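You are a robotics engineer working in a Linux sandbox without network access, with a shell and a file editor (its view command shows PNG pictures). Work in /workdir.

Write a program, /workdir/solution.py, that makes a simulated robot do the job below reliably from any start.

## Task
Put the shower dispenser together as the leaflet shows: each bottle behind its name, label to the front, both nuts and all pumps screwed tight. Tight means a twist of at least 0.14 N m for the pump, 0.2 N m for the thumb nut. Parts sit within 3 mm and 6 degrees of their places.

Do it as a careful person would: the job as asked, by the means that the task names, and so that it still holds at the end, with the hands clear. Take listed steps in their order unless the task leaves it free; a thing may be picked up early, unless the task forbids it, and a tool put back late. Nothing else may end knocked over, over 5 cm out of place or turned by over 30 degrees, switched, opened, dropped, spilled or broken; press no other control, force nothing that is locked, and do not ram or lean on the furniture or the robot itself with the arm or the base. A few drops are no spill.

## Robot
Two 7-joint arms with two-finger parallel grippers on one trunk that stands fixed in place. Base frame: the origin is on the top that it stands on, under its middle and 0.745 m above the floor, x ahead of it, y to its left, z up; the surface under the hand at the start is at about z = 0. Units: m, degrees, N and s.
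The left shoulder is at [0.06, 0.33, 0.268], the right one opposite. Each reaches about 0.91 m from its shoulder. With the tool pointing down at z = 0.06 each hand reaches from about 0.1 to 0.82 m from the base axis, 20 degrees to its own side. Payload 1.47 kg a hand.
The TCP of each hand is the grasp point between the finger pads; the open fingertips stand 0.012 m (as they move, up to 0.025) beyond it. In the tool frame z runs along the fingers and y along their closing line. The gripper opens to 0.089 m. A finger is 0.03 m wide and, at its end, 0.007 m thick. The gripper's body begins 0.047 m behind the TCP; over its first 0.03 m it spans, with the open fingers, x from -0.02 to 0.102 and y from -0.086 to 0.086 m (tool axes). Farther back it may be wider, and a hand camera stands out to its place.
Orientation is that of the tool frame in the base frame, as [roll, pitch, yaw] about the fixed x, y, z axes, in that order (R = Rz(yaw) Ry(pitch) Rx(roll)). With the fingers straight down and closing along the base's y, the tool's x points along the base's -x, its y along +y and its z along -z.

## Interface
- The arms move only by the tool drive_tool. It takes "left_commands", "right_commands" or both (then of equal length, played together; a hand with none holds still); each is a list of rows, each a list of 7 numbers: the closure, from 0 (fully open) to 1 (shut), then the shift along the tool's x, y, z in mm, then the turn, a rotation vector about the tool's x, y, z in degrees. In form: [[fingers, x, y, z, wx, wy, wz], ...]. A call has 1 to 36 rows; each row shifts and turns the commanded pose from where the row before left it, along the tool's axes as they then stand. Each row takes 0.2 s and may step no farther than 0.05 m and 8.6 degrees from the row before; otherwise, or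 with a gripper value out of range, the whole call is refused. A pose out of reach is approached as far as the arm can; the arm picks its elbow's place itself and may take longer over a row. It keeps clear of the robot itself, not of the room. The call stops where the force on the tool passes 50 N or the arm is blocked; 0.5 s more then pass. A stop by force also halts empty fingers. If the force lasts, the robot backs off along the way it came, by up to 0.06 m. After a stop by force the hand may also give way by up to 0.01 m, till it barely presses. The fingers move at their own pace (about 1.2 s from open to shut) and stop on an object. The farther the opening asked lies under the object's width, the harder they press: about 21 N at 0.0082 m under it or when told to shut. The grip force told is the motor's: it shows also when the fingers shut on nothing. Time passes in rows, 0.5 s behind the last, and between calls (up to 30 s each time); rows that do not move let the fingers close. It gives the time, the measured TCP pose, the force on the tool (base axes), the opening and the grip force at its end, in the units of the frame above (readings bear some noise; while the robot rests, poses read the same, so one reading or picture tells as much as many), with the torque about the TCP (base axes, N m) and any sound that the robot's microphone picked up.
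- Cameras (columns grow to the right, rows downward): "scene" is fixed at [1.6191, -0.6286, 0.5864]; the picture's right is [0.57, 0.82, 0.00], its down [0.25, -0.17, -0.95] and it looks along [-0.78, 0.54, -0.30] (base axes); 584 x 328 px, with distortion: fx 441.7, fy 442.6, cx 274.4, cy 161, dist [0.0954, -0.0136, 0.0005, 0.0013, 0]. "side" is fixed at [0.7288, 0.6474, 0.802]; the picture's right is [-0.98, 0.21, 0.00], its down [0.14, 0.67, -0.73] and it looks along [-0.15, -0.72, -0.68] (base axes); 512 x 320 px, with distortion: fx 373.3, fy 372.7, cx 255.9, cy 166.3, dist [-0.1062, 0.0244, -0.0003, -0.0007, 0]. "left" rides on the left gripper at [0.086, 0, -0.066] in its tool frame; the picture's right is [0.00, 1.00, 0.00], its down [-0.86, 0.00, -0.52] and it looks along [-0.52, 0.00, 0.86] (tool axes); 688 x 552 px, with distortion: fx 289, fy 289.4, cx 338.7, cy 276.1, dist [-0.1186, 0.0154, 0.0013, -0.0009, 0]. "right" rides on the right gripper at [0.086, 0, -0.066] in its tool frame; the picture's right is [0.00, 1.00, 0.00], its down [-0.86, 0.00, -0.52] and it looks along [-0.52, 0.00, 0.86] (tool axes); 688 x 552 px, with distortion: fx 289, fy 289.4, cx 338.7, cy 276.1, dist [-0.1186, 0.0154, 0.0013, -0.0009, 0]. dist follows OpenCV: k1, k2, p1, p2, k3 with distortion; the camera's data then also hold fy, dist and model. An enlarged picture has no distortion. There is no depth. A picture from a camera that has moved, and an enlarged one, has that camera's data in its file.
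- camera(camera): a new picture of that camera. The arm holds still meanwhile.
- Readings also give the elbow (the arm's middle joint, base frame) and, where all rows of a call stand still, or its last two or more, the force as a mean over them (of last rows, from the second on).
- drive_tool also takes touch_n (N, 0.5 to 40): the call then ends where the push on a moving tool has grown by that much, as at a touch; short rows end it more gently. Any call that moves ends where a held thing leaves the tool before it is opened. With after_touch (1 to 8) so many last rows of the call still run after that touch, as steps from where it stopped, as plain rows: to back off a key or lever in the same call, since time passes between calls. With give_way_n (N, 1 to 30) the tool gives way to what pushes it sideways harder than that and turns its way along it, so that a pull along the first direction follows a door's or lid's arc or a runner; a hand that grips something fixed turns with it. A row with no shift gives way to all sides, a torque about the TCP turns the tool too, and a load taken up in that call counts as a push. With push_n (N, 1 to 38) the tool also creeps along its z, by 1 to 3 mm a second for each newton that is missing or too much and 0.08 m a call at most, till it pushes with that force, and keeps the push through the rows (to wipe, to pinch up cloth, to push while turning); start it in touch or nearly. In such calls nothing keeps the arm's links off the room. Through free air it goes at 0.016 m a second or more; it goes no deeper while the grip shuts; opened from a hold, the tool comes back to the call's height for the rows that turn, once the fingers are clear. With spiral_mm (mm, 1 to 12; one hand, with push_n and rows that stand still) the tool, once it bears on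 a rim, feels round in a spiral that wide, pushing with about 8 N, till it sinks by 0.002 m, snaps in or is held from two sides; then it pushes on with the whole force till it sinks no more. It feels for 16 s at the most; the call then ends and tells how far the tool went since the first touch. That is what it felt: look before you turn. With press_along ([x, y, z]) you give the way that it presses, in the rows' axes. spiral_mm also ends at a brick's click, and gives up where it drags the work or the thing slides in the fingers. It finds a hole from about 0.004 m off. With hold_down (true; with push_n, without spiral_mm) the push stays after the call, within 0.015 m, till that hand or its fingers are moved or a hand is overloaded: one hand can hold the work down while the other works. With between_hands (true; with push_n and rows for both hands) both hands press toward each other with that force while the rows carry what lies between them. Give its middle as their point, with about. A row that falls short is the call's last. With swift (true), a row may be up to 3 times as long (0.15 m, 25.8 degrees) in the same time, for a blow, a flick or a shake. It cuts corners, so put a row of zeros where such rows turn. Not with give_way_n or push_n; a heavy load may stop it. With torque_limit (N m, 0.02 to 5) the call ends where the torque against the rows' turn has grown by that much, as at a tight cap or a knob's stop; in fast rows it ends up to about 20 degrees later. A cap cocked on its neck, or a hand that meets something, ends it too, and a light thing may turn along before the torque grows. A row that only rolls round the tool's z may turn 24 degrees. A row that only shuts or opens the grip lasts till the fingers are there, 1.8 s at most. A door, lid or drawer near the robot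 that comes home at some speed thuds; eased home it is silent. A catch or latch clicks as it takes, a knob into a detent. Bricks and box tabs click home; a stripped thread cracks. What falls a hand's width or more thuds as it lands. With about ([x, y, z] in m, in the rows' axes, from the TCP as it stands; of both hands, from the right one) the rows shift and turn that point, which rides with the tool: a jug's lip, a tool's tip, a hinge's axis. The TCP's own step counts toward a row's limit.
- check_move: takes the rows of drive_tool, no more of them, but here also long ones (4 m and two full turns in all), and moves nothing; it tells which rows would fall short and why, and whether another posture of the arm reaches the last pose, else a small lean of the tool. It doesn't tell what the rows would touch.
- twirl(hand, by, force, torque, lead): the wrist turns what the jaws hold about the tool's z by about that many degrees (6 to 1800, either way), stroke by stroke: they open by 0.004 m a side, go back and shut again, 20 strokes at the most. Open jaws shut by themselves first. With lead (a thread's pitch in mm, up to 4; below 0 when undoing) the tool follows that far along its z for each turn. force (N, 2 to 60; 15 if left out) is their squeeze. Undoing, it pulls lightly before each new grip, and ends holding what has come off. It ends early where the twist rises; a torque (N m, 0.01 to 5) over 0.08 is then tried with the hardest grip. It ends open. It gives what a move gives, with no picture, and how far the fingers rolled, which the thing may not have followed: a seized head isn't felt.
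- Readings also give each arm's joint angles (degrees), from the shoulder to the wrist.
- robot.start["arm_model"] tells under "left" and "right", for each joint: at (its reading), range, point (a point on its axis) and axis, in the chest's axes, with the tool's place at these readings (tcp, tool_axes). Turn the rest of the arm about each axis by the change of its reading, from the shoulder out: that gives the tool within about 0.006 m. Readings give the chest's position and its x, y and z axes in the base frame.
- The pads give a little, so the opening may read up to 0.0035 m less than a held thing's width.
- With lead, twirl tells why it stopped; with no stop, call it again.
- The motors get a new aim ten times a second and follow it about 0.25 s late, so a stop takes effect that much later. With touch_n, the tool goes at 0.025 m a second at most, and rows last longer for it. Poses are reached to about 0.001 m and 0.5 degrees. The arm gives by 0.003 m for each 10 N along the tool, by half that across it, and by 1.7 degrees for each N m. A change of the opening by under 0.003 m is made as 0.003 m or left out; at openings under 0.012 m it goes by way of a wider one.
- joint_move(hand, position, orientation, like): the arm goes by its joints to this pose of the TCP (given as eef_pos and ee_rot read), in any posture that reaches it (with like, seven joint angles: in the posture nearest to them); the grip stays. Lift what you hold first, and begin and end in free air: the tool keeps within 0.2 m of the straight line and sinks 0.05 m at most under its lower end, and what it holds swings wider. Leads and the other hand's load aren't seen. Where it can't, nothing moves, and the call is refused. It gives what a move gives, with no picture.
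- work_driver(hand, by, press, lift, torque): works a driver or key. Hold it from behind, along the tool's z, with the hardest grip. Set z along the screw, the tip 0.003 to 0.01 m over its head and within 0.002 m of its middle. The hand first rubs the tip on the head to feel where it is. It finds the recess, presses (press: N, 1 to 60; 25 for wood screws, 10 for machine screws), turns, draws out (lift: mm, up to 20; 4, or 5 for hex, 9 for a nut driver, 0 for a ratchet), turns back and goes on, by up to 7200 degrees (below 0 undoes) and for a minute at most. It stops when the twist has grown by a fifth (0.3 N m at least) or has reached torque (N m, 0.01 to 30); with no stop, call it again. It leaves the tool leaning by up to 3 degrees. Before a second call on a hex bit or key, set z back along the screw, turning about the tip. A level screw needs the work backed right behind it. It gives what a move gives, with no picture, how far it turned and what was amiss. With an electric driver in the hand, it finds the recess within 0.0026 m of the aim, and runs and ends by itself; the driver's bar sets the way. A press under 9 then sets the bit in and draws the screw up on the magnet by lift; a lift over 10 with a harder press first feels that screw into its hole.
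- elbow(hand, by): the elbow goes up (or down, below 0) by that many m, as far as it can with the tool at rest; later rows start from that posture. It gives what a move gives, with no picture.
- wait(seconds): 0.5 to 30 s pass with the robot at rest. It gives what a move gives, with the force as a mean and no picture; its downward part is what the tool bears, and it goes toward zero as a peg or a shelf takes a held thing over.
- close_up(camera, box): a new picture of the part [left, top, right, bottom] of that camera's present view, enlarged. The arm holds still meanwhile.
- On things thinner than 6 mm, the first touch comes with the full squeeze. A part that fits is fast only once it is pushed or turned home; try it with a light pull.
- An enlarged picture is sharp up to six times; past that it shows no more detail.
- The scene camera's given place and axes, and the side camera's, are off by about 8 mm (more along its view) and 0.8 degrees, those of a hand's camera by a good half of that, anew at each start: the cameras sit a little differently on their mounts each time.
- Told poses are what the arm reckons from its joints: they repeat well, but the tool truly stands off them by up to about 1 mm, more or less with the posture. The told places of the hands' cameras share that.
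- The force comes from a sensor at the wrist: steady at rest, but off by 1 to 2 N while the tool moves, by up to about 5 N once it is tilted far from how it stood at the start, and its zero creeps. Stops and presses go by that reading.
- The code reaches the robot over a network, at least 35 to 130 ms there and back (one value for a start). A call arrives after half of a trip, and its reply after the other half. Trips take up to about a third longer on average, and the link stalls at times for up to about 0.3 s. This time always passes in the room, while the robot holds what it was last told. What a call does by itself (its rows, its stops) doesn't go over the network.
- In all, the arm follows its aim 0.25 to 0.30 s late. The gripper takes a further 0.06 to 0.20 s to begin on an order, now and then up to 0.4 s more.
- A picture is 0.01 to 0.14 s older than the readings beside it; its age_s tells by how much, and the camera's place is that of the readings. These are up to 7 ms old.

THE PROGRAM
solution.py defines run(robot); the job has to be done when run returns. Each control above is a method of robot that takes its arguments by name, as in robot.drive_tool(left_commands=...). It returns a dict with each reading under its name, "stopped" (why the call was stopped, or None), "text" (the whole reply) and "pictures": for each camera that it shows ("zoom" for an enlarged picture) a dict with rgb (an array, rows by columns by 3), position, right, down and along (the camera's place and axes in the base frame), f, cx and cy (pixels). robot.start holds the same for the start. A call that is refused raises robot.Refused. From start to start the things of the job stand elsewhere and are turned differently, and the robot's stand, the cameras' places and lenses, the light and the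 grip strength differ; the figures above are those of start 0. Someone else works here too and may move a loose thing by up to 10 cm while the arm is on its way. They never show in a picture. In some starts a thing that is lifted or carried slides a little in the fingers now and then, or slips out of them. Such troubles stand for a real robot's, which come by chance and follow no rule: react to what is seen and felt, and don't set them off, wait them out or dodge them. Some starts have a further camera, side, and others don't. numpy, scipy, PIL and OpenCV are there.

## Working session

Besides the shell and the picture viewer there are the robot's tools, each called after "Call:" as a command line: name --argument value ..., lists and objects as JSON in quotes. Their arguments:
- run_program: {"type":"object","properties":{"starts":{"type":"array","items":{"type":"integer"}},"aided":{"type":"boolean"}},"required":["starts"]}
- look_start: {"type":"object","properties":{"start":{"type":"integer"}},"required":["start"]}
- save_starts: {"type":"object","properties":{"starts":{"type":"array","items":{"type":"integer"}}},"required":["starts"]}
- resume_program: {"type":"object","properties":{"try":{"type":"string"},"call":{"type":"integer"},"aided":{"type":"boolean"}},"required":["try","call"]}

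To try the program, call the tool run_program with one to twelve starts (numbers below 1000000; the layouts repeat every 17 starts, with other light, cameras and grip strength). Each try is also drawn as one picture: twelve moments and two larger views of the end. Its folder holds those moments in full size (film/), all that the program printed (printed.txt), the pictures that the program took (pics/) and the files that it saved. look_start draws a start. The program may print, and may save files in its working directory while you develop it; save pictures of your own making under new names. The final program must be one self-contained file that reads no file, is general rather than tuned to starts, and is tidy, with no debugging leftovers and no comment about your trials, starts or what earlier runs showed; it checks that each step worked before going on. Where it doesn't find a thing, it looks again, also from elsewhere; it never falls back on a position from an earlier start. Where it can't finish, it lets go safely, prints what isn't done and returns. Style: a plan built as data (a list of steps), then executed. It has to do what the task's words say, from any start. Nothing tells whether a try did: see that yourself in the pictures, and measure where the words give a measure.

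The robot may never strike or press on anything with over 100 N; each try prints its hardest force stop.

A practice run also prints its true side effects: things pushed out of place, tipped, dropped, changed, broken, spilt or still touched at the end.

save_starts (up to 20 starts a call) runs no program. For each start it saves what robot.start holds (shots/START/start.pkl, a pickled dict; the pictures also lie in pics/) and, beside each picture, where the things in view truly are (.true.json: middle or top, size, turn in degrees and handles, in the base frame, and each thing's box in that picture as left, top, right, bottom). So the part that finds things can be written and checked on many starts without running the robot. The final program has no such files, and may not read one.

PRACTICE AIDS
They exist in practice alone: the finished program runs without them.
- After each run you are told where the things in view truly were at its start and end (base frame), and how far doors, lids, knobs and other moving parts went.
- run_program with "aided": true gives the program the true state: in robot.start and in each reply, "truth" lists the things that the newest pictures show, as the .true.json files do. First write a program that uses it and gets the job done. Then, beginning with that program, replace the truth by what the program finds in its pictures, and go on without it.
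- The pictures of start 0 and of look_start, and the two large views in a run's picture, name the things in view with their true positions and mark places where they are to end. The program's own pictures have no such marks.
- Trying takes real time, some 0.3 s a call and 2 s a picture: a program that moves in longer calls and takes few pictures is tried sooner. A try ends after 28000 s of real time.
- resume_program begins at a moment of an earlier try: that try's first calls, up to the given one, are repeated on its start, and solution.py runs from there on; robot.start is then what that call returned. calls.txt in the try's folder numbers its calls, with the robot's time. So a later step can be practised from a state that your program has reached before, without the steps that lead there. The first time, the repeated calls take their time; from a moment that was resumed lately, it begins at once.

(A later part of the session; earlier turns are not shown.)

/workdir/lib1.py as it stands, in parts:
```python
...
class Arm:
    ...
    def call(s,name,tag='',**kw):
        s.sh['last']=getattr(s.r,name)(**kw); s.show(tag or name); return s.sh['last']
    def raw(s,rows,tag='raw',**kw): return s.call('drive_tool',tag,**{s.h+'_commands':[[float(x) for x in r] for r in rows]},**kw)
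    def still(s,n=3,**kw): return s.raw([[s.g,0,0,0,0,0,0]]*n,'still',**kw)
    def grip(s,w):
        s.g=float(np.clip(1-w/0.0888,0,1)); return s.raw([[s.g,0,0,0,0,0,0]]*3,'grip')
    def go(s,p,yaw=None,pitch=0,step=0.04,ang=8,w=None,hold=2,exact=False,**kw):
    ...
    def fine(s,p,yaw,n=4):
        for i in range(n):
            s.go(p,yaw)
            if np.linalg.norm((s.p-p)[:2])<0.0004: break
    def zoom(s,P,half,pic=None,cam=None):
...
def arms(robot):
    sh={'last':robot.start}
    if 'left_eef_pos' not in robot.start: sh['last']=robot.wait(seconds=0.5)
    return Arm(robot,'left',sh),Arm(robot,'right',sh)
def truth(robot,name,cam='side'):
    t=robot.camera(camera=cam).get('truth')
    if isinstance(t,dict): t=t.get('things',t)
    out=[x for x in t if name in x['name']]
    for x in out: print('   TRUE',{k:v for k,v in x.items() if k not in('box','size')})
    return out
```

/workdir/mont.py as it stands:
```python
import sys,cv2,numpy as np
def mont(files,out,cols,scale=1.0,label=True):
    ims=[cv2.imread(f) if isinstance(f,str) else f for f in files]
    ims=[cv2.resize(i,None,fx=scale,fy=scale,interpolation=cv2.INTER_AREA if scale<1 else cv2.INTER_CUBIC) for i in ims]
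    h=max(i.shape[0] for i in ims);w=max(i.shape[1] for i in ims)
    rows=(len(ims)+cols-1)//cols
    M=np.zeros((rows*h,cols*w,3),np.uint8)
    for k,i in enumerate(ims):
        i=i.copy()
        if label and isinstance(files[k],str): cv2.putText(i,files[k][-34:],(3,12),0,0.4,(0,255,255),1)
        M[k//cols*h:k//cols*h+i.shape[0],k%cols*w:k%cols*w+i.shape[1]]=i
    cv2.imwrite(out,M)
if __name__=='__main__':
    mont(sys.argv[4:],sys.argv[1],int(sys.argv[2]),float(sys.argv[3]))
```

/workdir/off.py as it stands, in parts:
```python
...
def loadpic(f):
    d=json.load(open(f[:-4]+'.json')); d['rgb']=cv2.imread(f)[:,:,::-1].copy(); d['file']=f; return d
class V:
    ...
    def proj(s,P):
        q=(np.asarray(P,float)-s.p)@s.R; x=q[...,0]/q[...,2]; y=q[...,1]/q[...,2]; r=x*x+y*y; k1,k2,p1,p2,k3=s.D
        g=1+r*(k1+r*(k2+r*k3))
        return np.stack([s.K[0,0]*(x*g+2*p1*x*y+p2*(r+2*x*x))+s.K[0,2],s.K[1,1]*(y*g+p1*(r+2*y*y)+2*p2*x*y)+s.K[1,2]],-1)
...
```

```bash
cd /workdir; head -24 runs/006_start0/printed.txt | cut -c1-190; echo; grep -n -A12 "TRUE.*hand soap" runs/006_start0/printed.txt | sed -n 2,12p | cut -c1-190; P=runs/006_start0/pics; Z=($(ls $P/*zoom.png)); python3 mont.py v/a.png 3 0.8 ${Z[0]} ${Z[1]} ${Z[5]} ${Z[6]} ${Z[7]}
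```

```text
3 l go [0.35, 0.5008, 0.3598] [180.0, -0.1, -179.9] F [0.0, 0.1, 0.0] M [-0.02, 0.01, 0.0] op 0.0888 0.1 j [57, -46, -41, -166] 
9 r go [0.4697, -0.2303, 0.299] [-179.9, 0.1, -8.1] F [-0.1, -0.1, -0.3] M [0.0, -0.01, 0.0] op 0.06 0.0 j [46, -30, -6, 27] 
10 r go [0.4703, -0.2298, 0.1796] [180.0, -0.1, -8.0] F [-0.4, 0.3, 0.2] M [-0.04, -0.05, 0.0] op 0.06 0.1 j [45, -30, -4, 25] 
13 r go [0.4697, -0.2307, 0.1392] [180.0, 0.0, -7.9] F [-0.5, 0.2, -0.3] M [-0.03, -0.06, 0.0] op 0.06 0.1 j [44, -31, -2, 23] 
15 r grip [0.4697, -0.2307, 0.1392] [180.0, 0.0, -7.9] F [-0.5, 0.0, -0.1] M [-0.02, -0.05, 0.0] op 0.0232 20.8 j [44, -31, -2, 23] 
18 r go [0.47, -0.2293, 0.2999] [180.0, 0.0, -7.9] F [-0.7, 0.2, -0.9] M [-0.04, -0.1, 0.0] op 0.0232 20.7 j [47, -30, -7, 27] 
19 r still [0.47, -0.2293, 0.2997] [180.0, 0.0, -7.9] F [-0.5, 0.3, -0.8] M [-0.04, -0.08, 0.0] op 0.0232 21.3 j [47, -30, -7, 27] 
22 r go [0.5151, -0.0301, 0.2995] [-179.9, 0.1, -0.2] F [-0.1, -0.1, -0.9] M [0.01, 0.0, -0.01] op 0.0232 20.8 j [51, -21, 5, 30] 
23 r go [0.5153, -0.0304, 0.1852] [179.8, -0.2, 0.4] F [-0.2, -0.5, -0.9] M [0.07, -0.03, -0.01] op 0.0232 20.8 j [54, -23, 8, 28] 
24 r go [0.5153, -0.03, 0.1854] [-179.9, 0.2, -0.1] F [-0.6, 0.0, -0.6] M [0.0, -0.08, -0.01] op 0.0232 20.7 j [54, -23, 8, 28] 
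27 r go [0.5148, -0.0303, 0.151] [180.0, 0.2, -0.1] F [-0.5, -0.1, 0.3] M [-0.04, -0.08, 0.0] op 0.0232 21.0 j [53, -22, 9, 27] stopped in row 10 (right hand): the force on the tool changed 
28 r still [0.5149, -0.0302, 0.151] [180.0, 0.2, -0.1] F [-0.5, 0.0, -0.3] M [-0.03, -0.08, 0.0] op 0.0232 20.9 j [53, -22, 9, 27] 
30 r grip [0.5149, -0.0302, 0.151] [180.0, 0.2, -0.1] F [-0.3, 0.0, -0.4] M [-0.01, -0.03, 0.0] op 0.0504 0.1 j [53, -22, 9, 27] 
32 r go [0.5139, -0.0297, 0.3003] [179.9, -0.2, -0.1] F [-0.2, 0.0, 0.2] M [-0.01, -0.01, 0.0] op 0.0504 0.0 j [52, -22, 5, 30] 
35 r go [0.5607, -0.2879, 0.2989] [179.9, 0.1, 5.8] F [0.1, 0.6, -0.3] M [-0.09, 0.03, -0.01] op 0.0604 0.0 j [34, -31, 3, -3] 
36 r go [0.5605, -0.2877, 0.1806] [-180.0, -0.1, 6.3] F [-0.2, -0.3, -0.5] M [0.04, -0.03, -0.01] op 0.0604 0.1 j [37, -34, 7, -7] 
38 r go [0.5591, -0.2877, 0.1795] [-180.0, -0.1, 5.8] F [-0.1, -0.1, -1.1] M [0.02, -0.01, -0.01] op 0.0604 0.0 j [38, -34, 7, -6] 
39 r go [0.5607, -0.2877, 0.1809] [-179.9, 0.1, 6.1] F [-0.6, 0.1, -0.2] M [-0.02, -0.08, -0.01] op 0.0604 0.1 j [37, -34, 7, -7] 
40 r go [0.5604, -0.2886, 0.1796] [-179.9, 0.1, 6.1] F [-0.3, 0.2, -0.5] M [-0.03, -0.05, 0.0] op 0.0604 0.0 j [37, -34, 7, -7] 
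43 r go [0.5595, -0.288, 0.1388] [-179.9, 0.1, 6.1] F [0.1, 0.0, -0.2] M [0.01, 0.02, 0.0] op 0.0604 0.0 j [36, -33, 10, -8] 
45 r grip [0.5596, -0.2879, 0.1388] [-179.9, 0.1, 6.1] F [0.1, 0.0, -0.2] M [0.02, 0.01, 0.0] op 0.0232 21.3 j [36, -33, 10, -8] 
48 r go [0.5598, -0.2879, 0.3001] [179.8, -0.2, 6.1] F [-0.7, -0.1, -0.9] M [0.01, -0.09, 0.0] op 0.0232 20.5 j [36, -33, 3, -3] 
49 r still [0.5597, -0.2879, 0.3] [179.8, -0.2, 6.1] F [-0.6, 0.0, -0.9] M [0.0, -0.08, 0.0] op 0.0232 20.4 j [36, -33, 3, -3] 
52 r go [0.5156, -0.0993, 0.3001] [-179.9, 0.1, -0.1] F [-0.3, -0.2, -0.4] M [0.03, -0.04, 0.01] op 0.0232 20.4 j [46, -21, 3, 25] 

54-102 r go [0.6556, -0.0307, 0.2497] [-179.8, -0.2, 90.1] F [-0.3, -0.3, -0.3] M [0.04, -0.05, -0.01] op 0.0703 0.0 j [30, -8, 6, -66] 
55-104 r go [0.6557, -0.0301, 0.0702] [-180.0, 0.2, 90.0] F [-0.1, 0.0, -0.3] M [0.01, -0.01, 0.0] op 0.0703 0.0 j [33, -9, 8, -67] 
56-106 r go [0.6549, -0.0296, 0.0703] [-180.0, 0.2, 90.0] F [-0.2, -0.1, -0.5] M [0.03, -0.02, -0.01] op 0.0703 0.1 j [33, -9, 8, -67] 
57-107 r go [0.6555, -0.0303, 0.07] [179.7, -0.2, 90.0] F [0.1, -0.3, -0.3] M [0.06, 0.03, -0.01] op 0.0703 0.1 j [33, -9, 8, -68] 
58-108 r go [0.6544, -0.03, 0.0695] [-179.6, -0.1, 90.0] F [-0.4, -0.1, -0.2] M [0.01, -0.04, -0.01] op 0.0703 0.2 j [32, -9, 8, -68] 
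59-111 r go [0.6552, -0.0304, 0.0347] [-180.0, 0.2, 90.0] F [-0.2, -0.1, -0.1] M [0.01, -0.03, 0.0] op 0.0703 0.0 j [32, -9, 8, -67] 
60-113 r grip [0.6555, -0.0298, 0.0337] [179.8, -0.1, 90.0] F [-0.1, -0.1, -0.6] M [0.02, -0.01, -0.01] op 0.0437 21.1 j [32, -8, 8, -67] 
61-115 r go [0.6546, -0.0298, 0.2005] [179.9, 0.2, 90.0] F [-0.2, -0.3, -1.7] M [0.04, -0.02, 0.0] op 0.0437 20.2 j [33, -11, 7, -66] 
62-116 r still [0.6546, -0.0298, 0.2006] [179.9, 0.2, 90.0] F [-0.1, -0.2, -1.6] M [0.03, -0.01, 0.0] op 0.0437 20.7 j [33, -11, 7, -66] 
63-118 r go [0.5149, -0.0298, 0.1999] [-179.9, -0.1, 90.0] F [-0.2, -0.7, -1.8] M [0.1, -0.02, 0.0] op 0.0437 21.1 j [42, -9, 3, -59] 
64-120 r go [0.5152, -0.0302, 0.1662] [-179.9, -0.1, 90.0] F [-0.5, -0.3, -1.6] M [0.05, -0.06, 0.0] op 0.0437 20.7 j [41, -9, 3, -59] 
```

View /workdir/v/a.png

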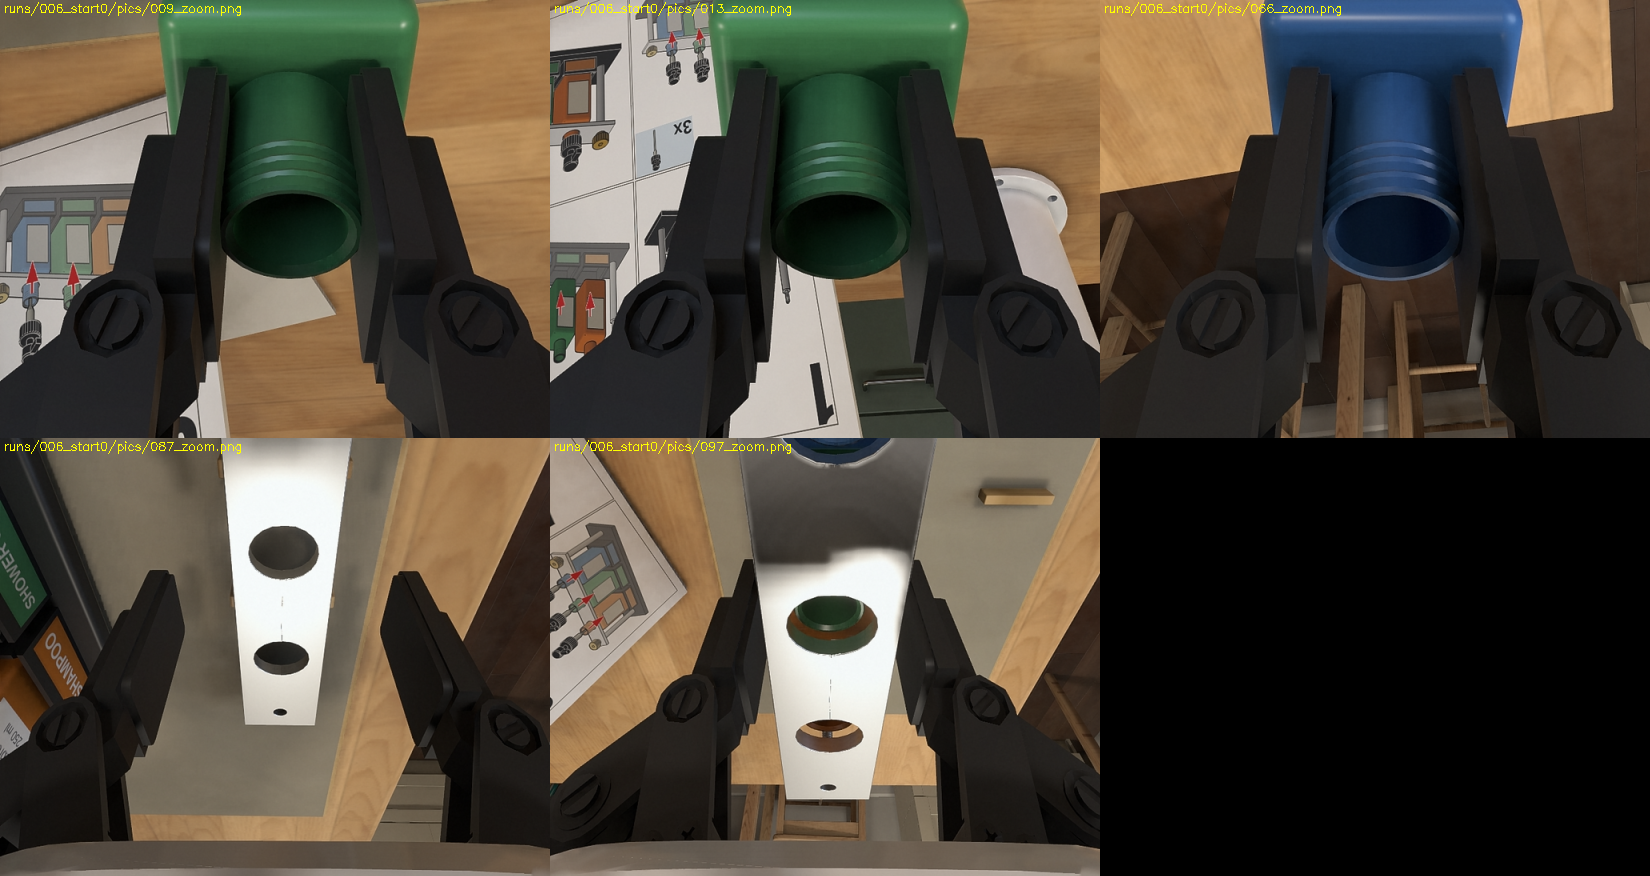

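```bash
cd /workdir; cat lib1.py > solution.py; cat >> solution.py <<'E'
def run(robot):
    L,R=arms(robot)
    L.go([0.57,0.16,0.25],0,w=0.05)
    # does a call start from the commanded or the measured pose?
    for i in range(6):
        L.raw([[L.g,5*(-1)**i,0,0,0,0,0],[L.g,0,0,0,0,0,0]])
    for i in range(6):
        L.raw([[L.g,0.3,0,0,0,0,0],[L.g,0,0,0,0,0,0]])
    L.go([0.57,0.16,0.07],0)
    L.go([0.57,0.16,0.037],0,touch_n=6)
    L.grip(0)
    L.zoom(L.p,100)
    L.go([0.57,0.16,0.2],0)
    L.go([0.515,0.092,0.2],0)
    L.fine([0.515,0.092,0.18],0)
    L.zoom(L.p,100)
    L.go([0.515,0.092,0.16],0,step=0.002,touch_n=3)
    L.still()
    truth(robot,'nut')
    L.zoom([0.515,0.092,0.15],45,cam='scene')
    for i in range(4):
        L.raw([[L.g,0,0,0,0,0,8]]*5,push_n=3)
        truth(robot,'nut')
    L.call('twirl',hand='left',by=720,force=15,lead=1.0)
    truth(robot,'nut')
    L.zoom([0.515,0.092,0.15],45,cam='scene')
E
```

```text
(no output)
```

Call:
resume_program --try "006_start0" --call 84 --aided true

```text
start 0: the program ran to its end; ended at 177 s after 43 calls; force stops 1, the hardest at 76 N; side effects: sd holder is still touched; picture: runs/007_start0/film.png
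truly, at the start (base frame, m): shampoo bottle middle [0.56, -0.288, 0.075], turned 96.0 degrees; shower gel bottle middle [0.47, -0.23, 0.075], turned 82.0 degrees; hand soap bottle middle [0.642, -0.324, 0.075], turned 167.0 degrees; locking bar middle [0.655, -0.03, 0.024], turned 90.0 degrees; pump middle [0.635, 0.247, 0.091], turned -180.0 degrees; pump middle [0.56, 0.247, 0.091], turned -180.0 degrees; pump middle [0.485, 0.247, 0.091], turned -180.0 degrees; thumb nut middle [0.65, 0.16, 0.017], turned 90.0 degrees; thumb nut middle [0.57, 0.16, 0.017], turned 90.0 degrees; shower dispenser leaflet middle [0.235, 0.001, 0.133], turned 105.0 degrees; dispenser holder middle [0.515, -0.03, 0.077], turned 90.0 degrees; beige work board middle [0.56, -0.03, 0.061], turned 90.0 degrees
truly, at the end (base frame, m): shampoo bottle middle [0.515, -0.1, 0.087], turned 90.0 degrees; shower gel bottle middle [0.515, -0.03, 0.087], turned 90.0 degrees; hand soap bottle middle [0.515, 0.04, 0.087], turned 90.0 degrees; locking bar middle [0.516, -0.029, 0.129], turned 90.0 degrees; pump middle [0.635, 0.247, 0.091], turned -180.0 degrees; pump middle [0.559, 0.249, 0.091], turned 180.0 degrees; pump middle [0.485, 0.247, 0.091], turned -180.0 degrees; thumb nut middle [0.65, 0.16, 0.017], turned 90.0 degrees; thumb nut middle [0.57, 0.16, 0.017], turned 90.0 degrees; dispenser holder middle [0.515, -0.03, 0.077], turned 90.0 degrees; beige work board middle [0.56, -0.03, 0.061], turned 90.0 degrees; shower dispenser leaflet middle [0.235, 0.001, 0.133], turned 105.0 degrees; red work board middle [0.44, 0.08, -0.17], turned 90.0 degrees
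 the row's line, as far along as the tool got
166 l still [0.5144, 0.0914, 0.1687] [-180.0, 0.0, 0.0] F [0.2, 0.4, 0.0] M [-0.06, 0.03, 0.0] op 0.0 15.7 j [60, -35, 10, 21] stops so far: 1, the hardest at 76 N
   TRUE {'name': 'thumb nut', 'centre': [0.65, 0.16, 0.017], 'yaw': 90.0, 'tilt': 0, 'foot_top_z': [0.009, 0.025]}
   TRUE {'name': 'thumb nut', 'centre': [0.57, 0.16, 0.017], 'yaw': 90.0, 'tilt': 0, 'foot_top_z': [0.009, 0.025]}
169 l raw [0.5153, 0.0918, 0.1686] [-180.0, -0.2, -40.3] F [-1.2, 1.2, 2.7] M [0.0, 0.0, -0.01] op 0.0 15.4 j [55, -29, 8, -18] stops so far: 1, the hardest at 76 N
   TRUE {'name': 'thumb nut', 'centre': [0.65, 0.16, 0.017], 'yaw': 90.0, 'tilt': 0, 'foot_top_z': [0.009, 0.025]}
   TRUE {'name': 'thumb nut', 'centre': [0.57, 0.16, 0.017], 'yaw': 90.0, 'tilt': 0, 'foot_top_z': [0.009, 0.025]}
170 l raw [0.5148, 0.0913, 0.1687] [-180.0, 0.0, -80.2] F [-1.0, 0.1, 3.2] M [0.05, 0.02, 0.0] op 0.0 15.3 j [50, -24, 6, -57] stops so far: 1, the hardest at 76 N
   TRUE {'name': 'thumb nut', 'centre': [0.65, 0.16, 0.017], 'yaw': 90.0, 'tilt': 0, 'foot_top_z': [0.009, 0.025]}
   TRUE {'name': 'thumb nut', 'centre': [0.57, 0.16, 0.017], 'yaw': 90.0, 'tilt': 0, 'foot_top_z': [0.009, 0.025]}
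172 l raw [0.5152, 0.0911, 0.1686] [180.0, 0.1, -120.1] F [-0.3, 0.3, 2.5] M [0.02, 0.03, -0.01] op 0.0 15.0 j [45, -18, 4, -96] stops so far: 1, the hardest at 76 N
   TRUE {'name': 'thumb nut', 'centre': [0.65, 0.16, 0.017], 'yaw': 90.0, 'tilt': 0, 'foot_top_z': [0.009, 0.025]}
   TRUE {'name': 'thumb nut', 'centre': [0.57, 0.16, 0.017], 'yaw': 90.0, 'tilt': 0, 'foot_top_z': [0.009, 0.025]}
174 l raw [0.5152, 0.0915, 0.1686] [179.9, 0.1, -160.2] F [-0.5, 0.6, 2.5] M [0.0, 0.03, 0.01] op 0.0 15.5 j [40, -13, 3, -135] stops so far: 1, the hardest at 76 N
   TRUE {'name': 'thumb nut', 'centre': [0.65, 0.16, 0.017], 'yaw': 90.0, 'tilt': 0, 'foot_top_z': [0.009, 0.025]}
   TRUE {'name': 'thumb nut', 'centre': [0.57, 0.16, 0.017], 'yaw': 90.0, 'tilt': 0, 'foot_top_z': [0.009, 0.025]}
176 l twirl [0.5152, 0.0915, 0.1686] [179.9, 0.1, -160.0] F [0.1, 0.2, -0.2] M [-0.01, 0.04, 0.0] op 0.0 15.2 j [40, -13, 3, -135] stops so far: 1, the hardest at 76 N | fingers rolled: 0.0 | strokes: 0 | stopped: the jaws are shut, and hold nothing
   TRUE {'name': 'thumb nut', 'centre': [0.65, 0.16, 0.017], 'yaw': 90.0, 'tilt': 0, 'foot_top_z': [0.009, 0.025]}
   TRUE {'name': 'thumb nut', 'centre': [0.57, 0.16, 0.017], 'yaw': 90.0, 'tilt': 0, 'foot_top_z': [0.009, 0.025]}
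```

```bash
cd /workdir; head -24 runs/007_start0/printed.txt | cut -c1-330
```

```text
136 l go [0.5692, 0.1596, 0.2493] [179.9, 0.2, -0.3] F [0.3, 0.0, -0.1] M [0.0, 0.06, 0.0] op 0.0499 0.1 j [55, -41, 11, 10] 
137 l raw [0.5749, 0.1599, 0.2495] [179.9, 0.2, -0.4] F [-0.1, -0.1, -0.4] M [0.01, -0.02, -0.01] op 0.0499 0.1 j [54, -41, 12, 10] 
138 l raw [0.5696, 0.1598, 0.2498] [179.9, 0.1, 0.0] F [0.0, 0.1, 0.0] M [-0.01, 0.02, 0.0] op 0.0499 0.0 j [55, -41, 11, 11] 
139 l raw [0.5745, 0.1598, 0.2492] [179.9, 0.2, 0.1] F [0.1, 0.3, -0.2] M [-0.05, 0.01, 0.0] op 0.0499 0.0 j [54, -41, 12, 10] 
140 l raw [0.57, 0.1605, 0.2492] [179.9, 0.2, 0.0] F [0.0, 0.1, 0.2] M [-0.01, 0.01, 0.0] op 0.0499 0.1 j [54, -41, 11, 11] 
141 l raw [0.5746, 0.1602, 0.2492] [179.9, 0.2, 0.1] F [0.1, 0.0, -0.3] M [-0.01, 0.02, 0.0] op 0.0499 0.1 j [54, -41, 12, 10] 
142 l raw [0.5701, 0.1603, 0.2494] [179.9, 0.1, 0.1] F [0.2, 0.3, -0.2] M [-0.04, 0.04, 0.0] op 0.0499 0.1 j [54, -41, 11, 11] 
143 l raw [0.5701, 0.1602, 0.2493] [179.9, 0.2, 0.1] F [0.3, 0.2, -0.2] M [-0.03, 0.06, 0.0] op 0.0499 0.0 j [54, -41, 11, 11] 
144 l raw [0.5701, 0.1603, 0.2493] [179.9, 0.2, 0.1] F [0.3, 0.3, -0.1] M [-0.04, 0.04, 0.0] op 0.0499 0.0 j [54, -41, 11, 11] 
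146 l raw [0.5708, 0.1598, 0.2491] [179.9, 0.2, 0.1] F [0.2, 0.4, -0.2] M [-0.06, 0.03, 0.0] op 0.0499 0.1 j [54, -41, 11, 11] 
147 l raw [0.5708, 0.1598, 0.2492] [179.9, 0.2, 0.1] F [0.1, 0.5, -0.2] M [-0.07, 0.01, 0.0] op 0.0499 0.0 j [54, -41, 11, 11] 
148 l raw [0.5708, 0.1598, 0.2492] [179.9, 0.2, 0.1] F [0.2, 0.4, -0.2] M [-0.06, 0.03, 0.0] op 0.0499 0.0 j [54, -41, 11, 11] 
149 l raw [0.5713, 0.1609, 0.2492] [179.9, 0.2, 0.1] F [0.0, 0.5, -0.2] M [-0.07, 0.0, 0.0] op 0.0499 0.2 j [54, -41, 11, 11] 
151 l go [0.5722, 0.1576, 0.0903] [-179.2, 0.0, 0.0] F [0.1, -0.2, 0.6] M [0.04, -0.01, -0.02] op 0.0499 0.1 j [52, -36, 21, 5] stops so far: 1, the hardest at 76 N | stopped in row 6 (left hand): the force on the tool passed its limit at 76 N (the readings are from after the stop); the commanded pose is now the measured one
152 l go [0.5724, 0.1567, 0.089] [-179.5, -0.1, -0.1] F [0.2, 0.1, -0.1] M [-0.03, 0.03, 0.0] op 0.0499 0.1 j [52, -36, 21, 4] stops so far: 1, the hardest at 76 N | stopped in row 1 (left hand): the force on the tool changed by as much as was asked; the commanded pose now lies on the row's line, as far along as the tool got
154 l grip [0.5721, 0.1571, 0.0891] [-179.6, -0.1, -0.1] F [0.1, 0.2, -0.3] M [-0.02, 0.03, 0.0] op 0.0 15.8 j [51, -36, 21, 4] stops so far: 1, the hardest at 76 N
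156 l go [0.5693, 0.1609, 0.2004] [179.9, -0.2, 0.0] F [0.0, 0.0, -0.4] M [-0.01, 0.01, -0.01] op 0.0 15.7 j [54, -39, 12, 10] stops so far: 1, the hardest at 76 N
158 l go [0.5152, 0.0915, 0.1994] [-179.9, 0.2, 0.0] F [0.3, 0.2, -0.4] M [-0.02, 0.05, 0.0] op 0.0 15.4 j [61, -36, 8, 22] stops so far: 1, the hardest at 76 N
159 l go [0.5146, 0.0924, 0.1803] [-180.0, 0.0, 0.0] F [0.1, 0.0, 0.0] M [0.0, 0.01, 0.0] op 0.0 15.3 j [61, -36, 9, 21] stops so far: 1, the hardest at 76 N
160 l go [0.5155, 0.0921, 0.1802] [-180.0, 0.0, 0.0] F [0.1, 0.1, -0.2] M [-0.02, 0.01, 0.0] op 0.0 15.5 j [61, -36, 9, 21] stops so far: 1, the hardest at 76 N
161 l go [0.5155, 0.0921, 0.1802] [-180.0, 0.0, 0.0] F [0.1, -0.1, -0.4] M [0.01, 0.01, 0.0] op 0.0 15.0 j [61, -36, 9, 21] stops so far: 1, the hardest at 76 N
163 l go [0.5142, 0.0917, 0.1802] [-180.0, 0.0, 0.0] F [0.2, 0.2, 0.1] M [-0.03, 0.02, 0.0] op 0.0 15.3 j [61, -36, 9, 21] stops so far: 1, the hardest at 76 N
165 l go [0.5144, 0.0914, 0.1687] [-180.0, 0.0, 0.0] F [0.4, 0.2, 0.2] M [-0.04, 0.03, 0.0] op 0.0 15.5 j [60, -35, 10, 21] stops so far: 1, the hardest at 76 N | stopped in row 8 (left hand): the force on the tool changed by as much as was asked; the commanded pose now lies on the row's line, as far along as the tool got
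166 l still [0.5144, 0.0914, 0.1687] [-180.0, 0.0, 0.0] F [0.2, 0.4, 0.0] M [-0.06, 0.03, 0.0] op 0.0 15.7 j [60, -35, 10, 21] stops so far: 1, the hardest at 76 N
```

```bash
cd /workdir; cat lib1.py > solution.py; cat >> solution.py <<'E'
def run(robot):
    L,R=arms(robot)
    L.go([0.35,0.5,0.36])
    P=np.array([0.62,-0.35,0.42]); a=np.degrees(np.arctan2(-0.6286-P[1],1.6191-P[0]))
    for yaw,w in ((a+90,0.0888),(a,0.0888),(a,0.045),(a,0.025),(a-90,0.025)):
        R.go(P,yaw,w=w,hold=6)
        pickle.dump((R.p,R.R),open('g_%d_%d.pkl'%(yaw-a,w*1000),'wb'))
        R.zoom(P+[0,0,0.1],120,cam='scene')
E
```

```text
(no output)
```

Call:
run_program --starts '[0]' --aided true

```text
start 0: the program ran to its end; ended at 22 s after 16 calls; force stops 0; side effects: none; picture: runs/008_start0/film.png
truly, at the start (base frame, m): shampoo bottle middle [0.56, -0.288, 0.075], turned 96.0 degrees; shower gel bottle middle [0.47, -0.23, 0.075], turned 82.0 degrees; hand soap bottle middle [0.642, -0.324, 0.075], turned 167.0 degrees; locking bar middle [0.655, -0.03, 0.024], turned 90.0 degrees; pump middle [0.635, 0.247, 0.091], turned -180.0 degrees; pump middle [0.56, 0.247, 0.091], turned -180.0 degrees; pump middle [0.485, 0.247, 0.091], turned -180.0 degrees; thumb nut middle [0.65, 0.16, 0.017], turned 90.0 degrees; thumb nut middle [0.57, 0.16, 0.017], turned 90.0 degrees; shower dispenser leaflet middle [0.235, 0.001, 0.133], turned 105.0 degrees; dispenser holder middle [0.515, -0.03, 0.077], turned 90.0 degrees; beige work board middle [0.56, -0.03, 0.061], turned 90.0 degrees
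truly, at the end (base frame, m): shampoo bottle middle [0.56, -0.288, 0.075], turned 96.0 degrees; shower gel bottle middle [0.47, -0.23, 0.075], turned 82.0 degrees; hand soap bottle middle [0.642, -0.324, 0.075], turned 167.0 degrees; locking bar middle [0.655, -0.03, 0.024], turned 90.0 degrees; pump middle [0.635, 0.247, 0.091], turned -180.0 degrees; pump middle [0.56, 0.247, 0.091], turned -180.0 degrees; pump middle [0.485, 0.247, 0.091], turned -180.0 degrees; thumb nut middle [0.65, 0.16, 0.017], turned 90.0 degrees; thumb nut middle [0.57, 0.16, 0.017], turned 90.0 degrees
3 l go [0.3499, 0.501, 0.3596] [180.0, -0.1, -179.9] F [-0.2, 0.1, -0.3] M [-0.02, -0.02, 0.0] op 0.0888 0.1 j [57, -46, -41, -166] 
8 r go [0.6195, -0.3503, 0.4198] [-180.0, -0.2, 74.5] F [-0.7, -0.1, 0.0] M [0.01, -0.09, 0.0] op 0.0888 0.0 j [30, -64, 33, -92] 
12 r go [0.6192, -0.3502, 0.4194] [179.8, -0.2, -15.7] F [-0.4, 0.3, -0.1] M [-0.04, -0.05, -0.01] op 0.0888 0.0 j [34, -79, 44, -6] 
14 r go [0.6206, -0.3503, 0.4205] [-180.0, 0.3, -15.7] F [-0.5, -0.3, -0.4] M [0.05, -0.07, 0.0] op 0.0451 0.1 j [32, -77, 44, -5] 
17 r go [0.6198, -0.3496, 0.4195] [179.8, -0.2, -15.2] F [-0.5, 0.4, -0.4] M [-0.06, -0.08, -0.01] op 0.0252 0.1 j [34, -78, 43, -6] 
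21 r go [0.62, -0.3497, 0.4198] [-180.0, 0.3, -105.8] F [-0.6, 0.2, 0.0] M [-0.03, -0.09, 0.0] op 0.0252 0.0 j [34, -87, 52, 82]
```

```bash
cd /workdir; cat > m3.py <<'E'
from off import *
import pickle
from mont import mont
fs=sorted(glob.glob('runs/008_start0/pics/*zoom.png')); out=[]
for f,k,ax in zip(fs,['g_90_88','g_0_88','g_0_45','g_0_25'],[0,1,1,1]):
    p,R=pickle.load(open('runs/008_start0/'+k+'.pkl','rb')); v=V(loadpic(f))
    a,z=np.meshgrid(np.arange(-0.11,0.125,0.0005),np.arange(-0.26,0.04,0.0005))
    uv=v.proj(p+a[...,None]*R[:,ax]+z[...,None]*R[:,2]).astype(np.float32)
    im=cv2.remap(v.rgb[:,:,::-1],uv[...,0],uv[...,1],cv2.INTER_CUBIC); im=(255*(im/255.)**0.7).astype(np.uint8)
    for x in range(-100,121,20): X=(x+110)*2; im[::4,X]=(0,255,0); cv2.putText(im,str(x),(X-10,10),0,0.35,(0,255,255))
    for y in range(-240,21,20): Y=(y+260)*2; im[Y,::4]=(0,255,0); cv2.putText(im,str(y),(0,Y),0,0.35,(0,255,255))
    out.append(im)
mont(out,'v/a.png',4,1)
E
python3 m3.py
```

```text
(no output)
```

View /workdir/v/a.png

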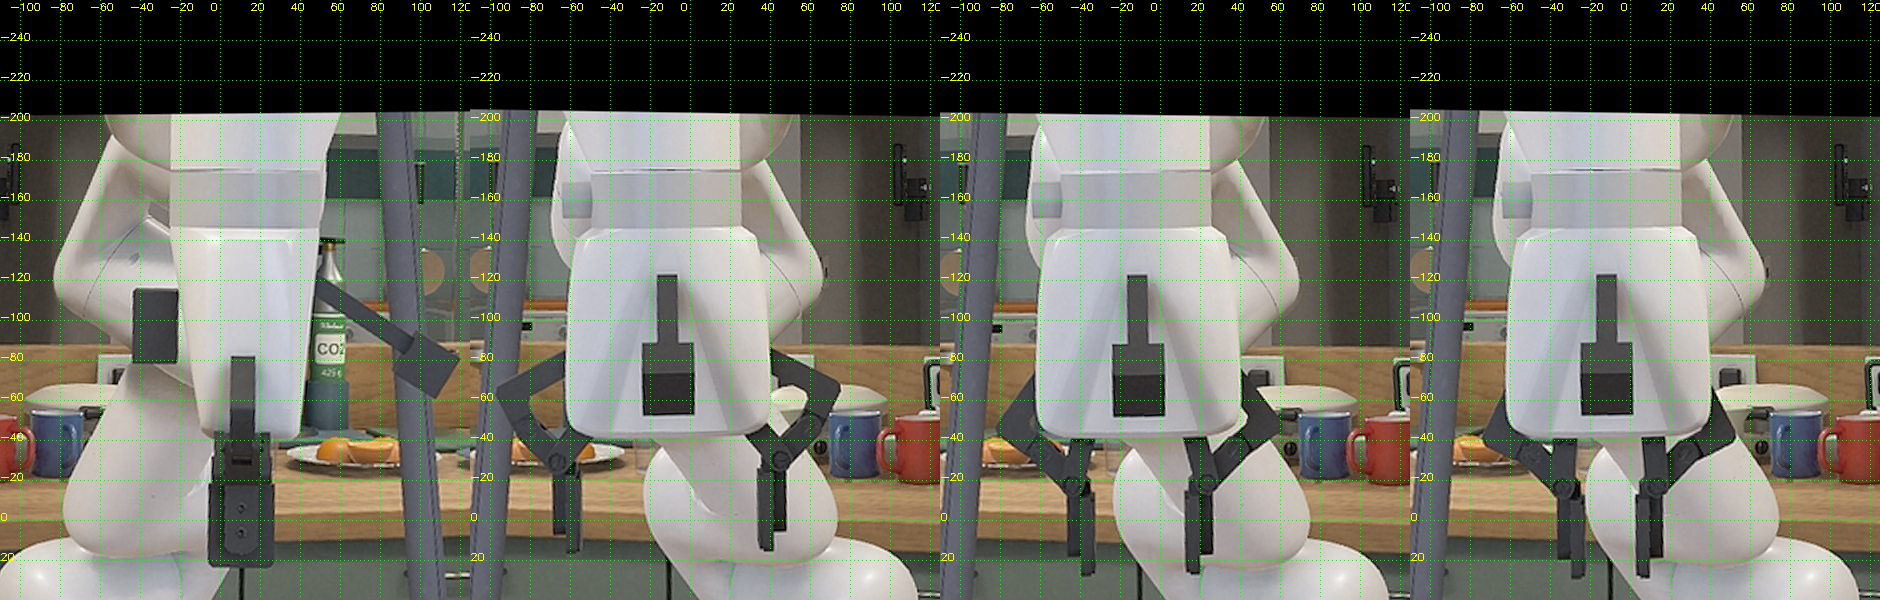

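```bash
cd /workdir; cat lib1.py > solution.py; cat >> solution.py <<'E'
def run(robot):
    L,R=arms(robot)
    L.go([0.65,0.16,0.25],-80,w=0.04)
    L.go([0.65,0.16,0.15],-80)
    L.go([0.65,0.16,0.0365],-80,touch_n=5)
    L.grip(0)
    L.zoom(L.p,100)
    L.go([0.65,0.16,0.2],-80)
    L.go([0.515,0.092,0.2],90)
    L.fine([0.515,0.092,0.18],90)
    L.zoom(L.p,100)
    L.go([0.515,0.092,0.16],90,step=0.002,touch_n=3)
    L.still()
    truth(robot,'nut')
    L.zoom([0.515,0.092,0.15],45,cam='scene')
    for i in range(6):
        L.raw([[L.g,0,0,0,0,0,8]]*5,push_n=3)
    truth(robot,'nut')
    L.call('twirl',hand='left',by=720,force=15,lead=1.0)
    truth(robot,'nut')
    L.zoom([0.515,0.092,0.15],45,cam='scene')
E
```

```text
(no output)
```

Call:
resume_program --try "006_start0" --call 84 --aided true

```text
start 0: the program ran to its end; ended at 221 s after 30 calls; force stops 0; side effects: none; picture: runs/009_start0/film.png
truly, at the start (base frame, m): shampoo bottle middle [0.56, -0.288, 0.075], turned 96.0 degrees; shower gel bottle middle [0.47, -0.23, 0.075], turned 82.0 degrees; hand soap bottle middle [0.642, -0.324, 0.075], turned 167.0 degrees; locking bar middle [0.655, -0.03, 0.024], turned 90.0 degrees; pump middle [0.635, 0.247, 0.091], turned -180.0 degrees; pump middle [0.56, 0.247, 0.091], turned -180.0 degrees; pump middle [0.485, 0.247, 0.091], turned -180.0 degrees; thumb nut middle [0.65, 0.16, 0.017], turned 90.0 degrees; thumb nut middle [0.57, 0.16, 0.017], turned 90.0 degrees; shower dispenser leaflet middle [0.235, 0.001, 0.133], turned 105.0 degrees; dispenser holder middle [0.515, -0.03, 0.077], turned 90.0 degrees; beige work board middle [0.56, -0.03, 0.061], turned 90.0 degrees
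truly, at the end (base frame, m): shampoo bottle middle [0.515, -0.101, 0.087], turned 90.0 degrees; shower gel bottle middle [0.514, -0.03, 0.087], turned 90.0 degrees; hand soap bottle middle [0.515, 0.039, 0.087], turned 90.0 degrees; locking bar middle [0.515, -0.03, 0.129], turned 90.0 degrees; pump middle [0.635, 0.247, 0.091], turned -180.0 degrees; pump middle [0.56, 0.247, 0.091], turned -180.0 degrees; pump middle [0.485, 0.247, 0.091], turned -180.0 degrees; thumb nut middle [0.514, 0.092, 0.143], turned 27.0 degrees; thumb nut middle [0.57, 0.16, 0.017], turned 90.0 degrees; beige work board middle [0.56, -0.03, 0.061], turned 90.0 degrees; dispenser holder middle [0.515, -0.03, 0.077], turned 90.0 degrees; shower dispenser leaflet middle [0.235, 0.001, 0.133], turned 105.0 degrees; red work board middle [0.44, 0.08, -0.17], turned 90.0 degrees
 0.0] op 0.0256 21.3 j [95, -94, 60, 79] 
154 l go [0.5142, 0.0916, 0.1805] [-180.0, 0.1, 89.8] F [0.0, 0.2, -0.7] M [-0.02, 0.0, 0.0] op 0.0256 20.8 j [95, -94, 60, 79] 
155 l go [0.5159, 0.0919, 0.1803] [-180.0, 0.1, 89.8] F [0.0, 0.1, -0.8] M [-0.01, 0.0, 0.0] op 0.0256 20.9 j [95, -94, 60, 79] 
156 l go [0.5149, 0.0923, 0.1789] [179.7, -0.3, 90.3] F [0.4, 0.3, -0.5] M [-0.04, 0.06, 0.0] op 0.0256 20.8 j [96, -94, 60, 79] 
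158 l go [0.5149, 0.093, 0.1718] [179.7, -0.4, 90.4] F [0.8, 1.9, 0.4] M [0.08, -0.01, 0.0] op 0.0256 20.9 j [96, -93, 60, 79] stopped in row 7 (left hand): the force on the tool changed by as much as was asked; the commanded pose now lies on the row's line, as far along as the tool got
160 l still [0.5148, 0.0927, 0.1723] [179.9, -0.1, 89.9] F [1.4, 2.3, 0.8] M [0.04, -0.04, 0.0] op 0.0256 20.9 j [95, -93, 60, 78] 
   TRUE {'name': 'thumb nut', 'centre': [0.514, 0.091, 0.152], 'yaw': -99.0, 'tilt': 1, 'foot_top_z': [0.144, 0.16]}
   TRUE {'name': 'thumb nut', 'centre': [0.57, 0.16, 0.017], 'yaw': 90.0, 'tilt': 0, 'foot_top_z': [0.009, 0.025]}
162 l raw [0.5154, 0.093, 0.1717] [-179.9, -0.1, 50.2] F [1.3, 3.1, 3.3] M [0.08, -0.01, 0.0] op 0.0256 20.7 j [95, -89, 54, 42] 
164 l raw [0.5159, 0.0929, 0.1698] [-179.9, -0.3, 10.2] F [2.2, 2.3, 0.1] M [0.03, -0.05, 0.01] op 0.0256 21.3 j [95, -84, 47, 6] 
165 l raw [0.5153, 0.0931, 0.1654] [-179.8, 0.2, -30.0] F [1.4, 3.1, 1.3] M [0.05, 0.07, 0.01] op 0.0256 20.6 j [93, -77, 39, -29] 
167 l raw [0.5151, 0.0929, 0.165] [-179.9, 0.3, -69.9] F [1.1, 3.5, 1.6] M [0.01, 0.03, 0.02] op 0.0256 20.7 j [88, -69, 30, -63] 
169 l raw [0.515, 0.0929, 0.1647] [179.8, 0.4, -110.1] F [0.5, 3.5, 1.8] M [0.06, -0.03, 0.02] op 0.0256 21.0 j [81, -59, 22, -98] 
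170 l raw [0.5146, 0.093, 0.1643] [179.6, 0.1, -149.7] F [-1.5, 4.1, 2.8] M [0.1, 0.06, 0.03] op 0.0256 21.2 j [74, -50, 16, -134] 
   TRUE {'name': 'thumb nut', 'centre': [0.514, 0.092, 0.145], 'yaw': 26.0, 'tilt': 0, 'foot_top_z': [0.137, 0.153]}
   TRUE {'name': 'thumb nut', 'centre': [0.57, 0.16, 0.017], 'yaw': 90.0, 'tilt': 0, 'foot_top_z': [0.009, 0.025]}
221 l twirl [0.515, 0.0934, 0.1593] [179.6, 0.6, -150.4] F [0.5, 0.4, -0.3] M [-0.06, 0.07, 0.0] op 0.0384 0.1 j [24, 4, -2, -121] fingers rolled: 720.0 | strokes: 5
   TRUE {'name': 'thumb nut', 'centre': [0.514, 0.092, 0.143], 'yaw': 27.0, 'tilt': 0, 'foot_top_z': [0.135, 0.151]}
   TRUE {'name': 'thumb nut', 'centre': [0.57, 0.16, 0.017], 'yaw': 90.0, 'tilt': 0, 'foot_top_z': [0.009, 0.025]}
```

```bash
cd /workdir; cat lib1.py > solution.py; cat >> solution.py <<'E'
def run(robot):
    L,R=arms(robot)
    L.g=1-0.038/0.0888
    L.go([0.515,0.092,0.1635],L.yaw)
    L.call('twirl',hand='left',by=720,force=15,lead=1.0,torque=0.3)
    truth(robot,'nut')
    L.call('twirl',hand='left',by=900,force=15,lead=1.0,torque=0.3)
    truth(robot,'nut')
    L.zoom([0.515,0.092,0.15],45,cam='scene')
    L.go(L.p,120,exact=True,w=0.038)
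    L.grip(0)
    for i in range(4):
        L.raw([[L.g,0,0,0,0,0,2]]*2+[[L.g,0,0,0,0,0,0]]*3)
        truth(robot,'nut')
    L.grip(0.04)
    L.go([0.515,0.092,0.25])
E
```

```text
(no output)
```

Call:
resume_program --try "009_start0" --call 114 --aided true

```text
start 0: the program ran to its end; ended at 352 s after 19 calls; force stops 0; side effects: none; picture: runs/010_start0/film.png
truly, at the start (base frame, m): shampoo bottle middle [0.56, -0.288, 0.075], turned 96.0 degrees; shower gel bottle middle [0.47, -0.23, 0.075], turned 82.0 degrees; hand soap bottle middle [0.642, -0.324, 0.075], turned 167.0 degrees; locking bar middle [0.655, -0.03, 0.024], turned 90.0 degrees; pump middle [0.635, 0.247, 0.091], turned -180.0 degrees; pump middle [0.56, 0.247, 0.091], turned -180.0 degrees; pump middle [0.485, 0.247, 0.091], turned -180.0 degrees; thumb nut middle [0.65, 0.16, 0.017], turned 90.0 degrees; thumb nut middle [0.57, 0.16, 0.017], turned 90.0 degrees; shower dispenser leaflet middle [0.235, 0.001, 0.133], turned 105.0 degrees; dispenser holder middle [0.515, -0.03, 0.077], turned 90.0 degrees; beige work board middle [0.56, -0.03, 0.061], turned 90.0 degrees
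truly, at the end (base frame, m): shampoo bottle middle [0.515, -0.101, 0.087], turned 90.0 degrees; shower gel bottle middle [0.514, -0.03, 0.087], turned 90.0 degrees; hand soap bottle middle [0.515, 0.039, 0.087], turned 90.0 degrees; locking bar middle [0.515, -0.03, 0.129], turned 90.0 degrees; pump middle [0.635, 0.247, 0.091], turned -180.0 degrees; pump middle [0.56, 0.247, 0.091], turned -180.0 degrees; pump middle [0.485, 0.247, 0.091], turned -180.0 degrees; thumb nut middle [0.514, 0.092, 0.14], turned 139.0 degrees; thumb nut middle [0.57, 0.16, 0.017], turned 90.0 degrees; dispenser holder middle [0.515, -0.03, 0.077], turned 90.0 degrees; beige work board middle [0.56, -0.03, 0.061], turned 90.0 degrees; shower dispenser leaflet middle [0.235, 0.001, 0.133], turned 105.0 degrees; red work board middle [0.44, 0.08, -0.17], turned 90.0 degrees
7, 0.16, 0.017], 'yaw': 90.0, 'tilt': 0, 'foot_top_z': [0.009, 0.025]}
332 l twirl [0.515, 0.0934, 0.1619] [179.4, 0.1, -113.0] F [0.6, -0.1, -0.2] M [0.02, 0.08, 0.01] op 0.0391 0.1 j [9, 19, -5, -82] fingers rolled: 643.0 | strokes: 6 | stopped: the twist at the wrist rose to the torque asked for
   TRUE {'name': 'thumb nut', 'centre': [0.514, 0.092, 0.14], 'yaw': 140.0, 'tilt': 0, 'foot_top_z': [0.132, 0.148]}
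   TRUE {'name': 'thumb nut', 'centre': [0.57, 0.16, 0.017], 'yaw': 90.0, 'tilt': 0, 'foot_top_z': [0.009, 0.025]}
340 l go [0.5153, 0.0935, 0.1618] [179.9, 0.1, 119.8] F [0.3, -0.2, -0.1] M [0.03, 0.04, 0.02] op 0.0391 0.0 j [30, -2, 1, 147] 
342 l grip [0.5148, 0.0932, 0.1618] [179.9, 0.1, 119.7] F [-1.8, -0.7, -0.2] M [-0.02, 0.03, 0.0] op 0.026 20.5 j [30, -2, 1, 147] 
344 l raw [0.5148, 0.0931, 0.1618] [-180.0, 0.2, 115.9] F [0.0, -0.1, 0.0] M [-0.03, 0.04, 0.07] op 0.0256 20.6 j [29, -2, 1, 143] 
   TRUE {'name': 'thumb nut', 'centre': [0.514, 0.092, 0.14], 'yaw': 140.0, 'tilt': 0, 'foot_top_z': [0.132, 0.148]}
   TRUE {'name': 'thumb nut', 'centre': [0.57, 0.16, 0.017], 'yaw': 90.0, 'tilt': 0, 'foot_top_z': [0.009, 0.025]}
345 l raw [0.5148, 0.0932, 0.1618] [180.0, 0.2, 112.2] F [0.0, 0.1, 0.4] M [0.01, 0.0, 0.04] op 0.0252 20.7 j [29, -2, 0, 139] 
   TRUE {'name': 'thumb nut', 'centre': [0.514, 0.092, 0.14], 'yaw': 140.0, 'tilt': 0, 'foot_top_z': [0.132, 0.148]}
   TRUE {'name': 'thumb nut', 'centre': [0.57, 0.16, 0.017], 'yaw': 90.0, 'tilt': 0, 'foot_top_z': [0.009, 0.025]}
347 l raw [0.5148, 0.0933, 0.1617] [180.0, 0.2, 108.4] F [-0.5, -0.3, 0.9] M [0.09, 0.08, 0.24] op 0.0252 20.8 j [29, -1, 0, 136] 
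   TRUE {'name': 'thumb nut', 'centre': [0.514, 0.092, 0.14], 'yaw': 140.0, 'tilt': 0, 'foot_top_z': [0.132, 0.148]}
   TRUE {'name': 'thumb nut', 'centre': [0.57, 0.16, 0.017], 'yaw': 90.0, 'tilt': 0, 'foot_top_z': [0.009, 0.025]}
349 l raw [0.5148, 0.0934, 0.1617] [180.0, 0.2, 104.1] F [-0.7, 0.4, 0.6] M [-0.05, 0.06, 0.2] op 0.0256 20.7 j [28, -1, 0, 131] 
   TRUE {'name': 'thumb nut', 'centre': [0.514, 0.092, 0.14], 'yaw': 139.0, 'tilt': 0, 'foot_top_z': [0.132, 0.148]}
   TRUE {'name': 'thumb nut', 'centre': [0.57, 0.16, 0.017], 'yaw': 90.0, 'tilt': 0, 'foot_top_z': [0.009, 0.025]}
351 l grip [0.5148, 0.0934, 0.1617] [180.0, 0.2, 104.1] F [0.0, 0.2, 0.1] M [-0.02, 0.0, 0.01] op 0.0396 0.2 j [28, -1, 0, 131] 
352 l go [0.5156, 0.0916, 0.2502] [-179.8, 0.0, 104.1] F [0.2, -0.2, 0.1] M [0.03, 0.03, 0.01] op 0.0396 0.1 j [28, -1, 0, 132]
```

```bash
cd /workdir; cat lib1.py > solution.py; cat >> solution.py <<'E'
def tp(robot):
    t=robot.camera(camera='side').get('truth')
    for x in t:
        if x['name']=='pump' and x['centre'][1]<0.2: print('   TRUE',x['centre'],x['yaw'],x['tilt'],x['foot_top_z'])
def run(robot):
    L,R=arms(robot)
    L.go([0.56,0.24,0.25],-90,w=0.048)
    L.fine([0.56,0.24,0.195],-90)
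    L.go([0.56,0.24,0.148],-90,touch_n=5)
    L.grip(0)
    L.zoom(L.p,130)
    L.go([0.56,0.24,0.27],-90,step=0.02)
    L.go([0.56,0.24,0.32],-90)
    L.zoom(L.p+[0,0,-0.06],160)
    L.go([0.5145,-0.03,0.32],110,exact=True)
    L.go([0.5145,-0.03,0.29],110)
    L.zoom([0.515,-0.03,0.16],100)
    L.go([0.5145,-0.03,0.195],110,touch_n=4)
    L.fine([0.5145,-0.03,0.19],110)
    L.go([0.5145,-0.03,0.16],110,step=0.002,touch_n=3)
    L.still()
    tp(robot)
    L.zoom([0.515,-0.03,0.15],45,cam='scene')
    for i in range(7):
        L.raw([[L.g,0,0,0,0,0,8]]*5,push_n=3,torque_limit=0.2)
        tp(robot)
    L.zoom([0.515,-0.03,0.15],45,cam='scene')
E
```

```text
(no output)
```

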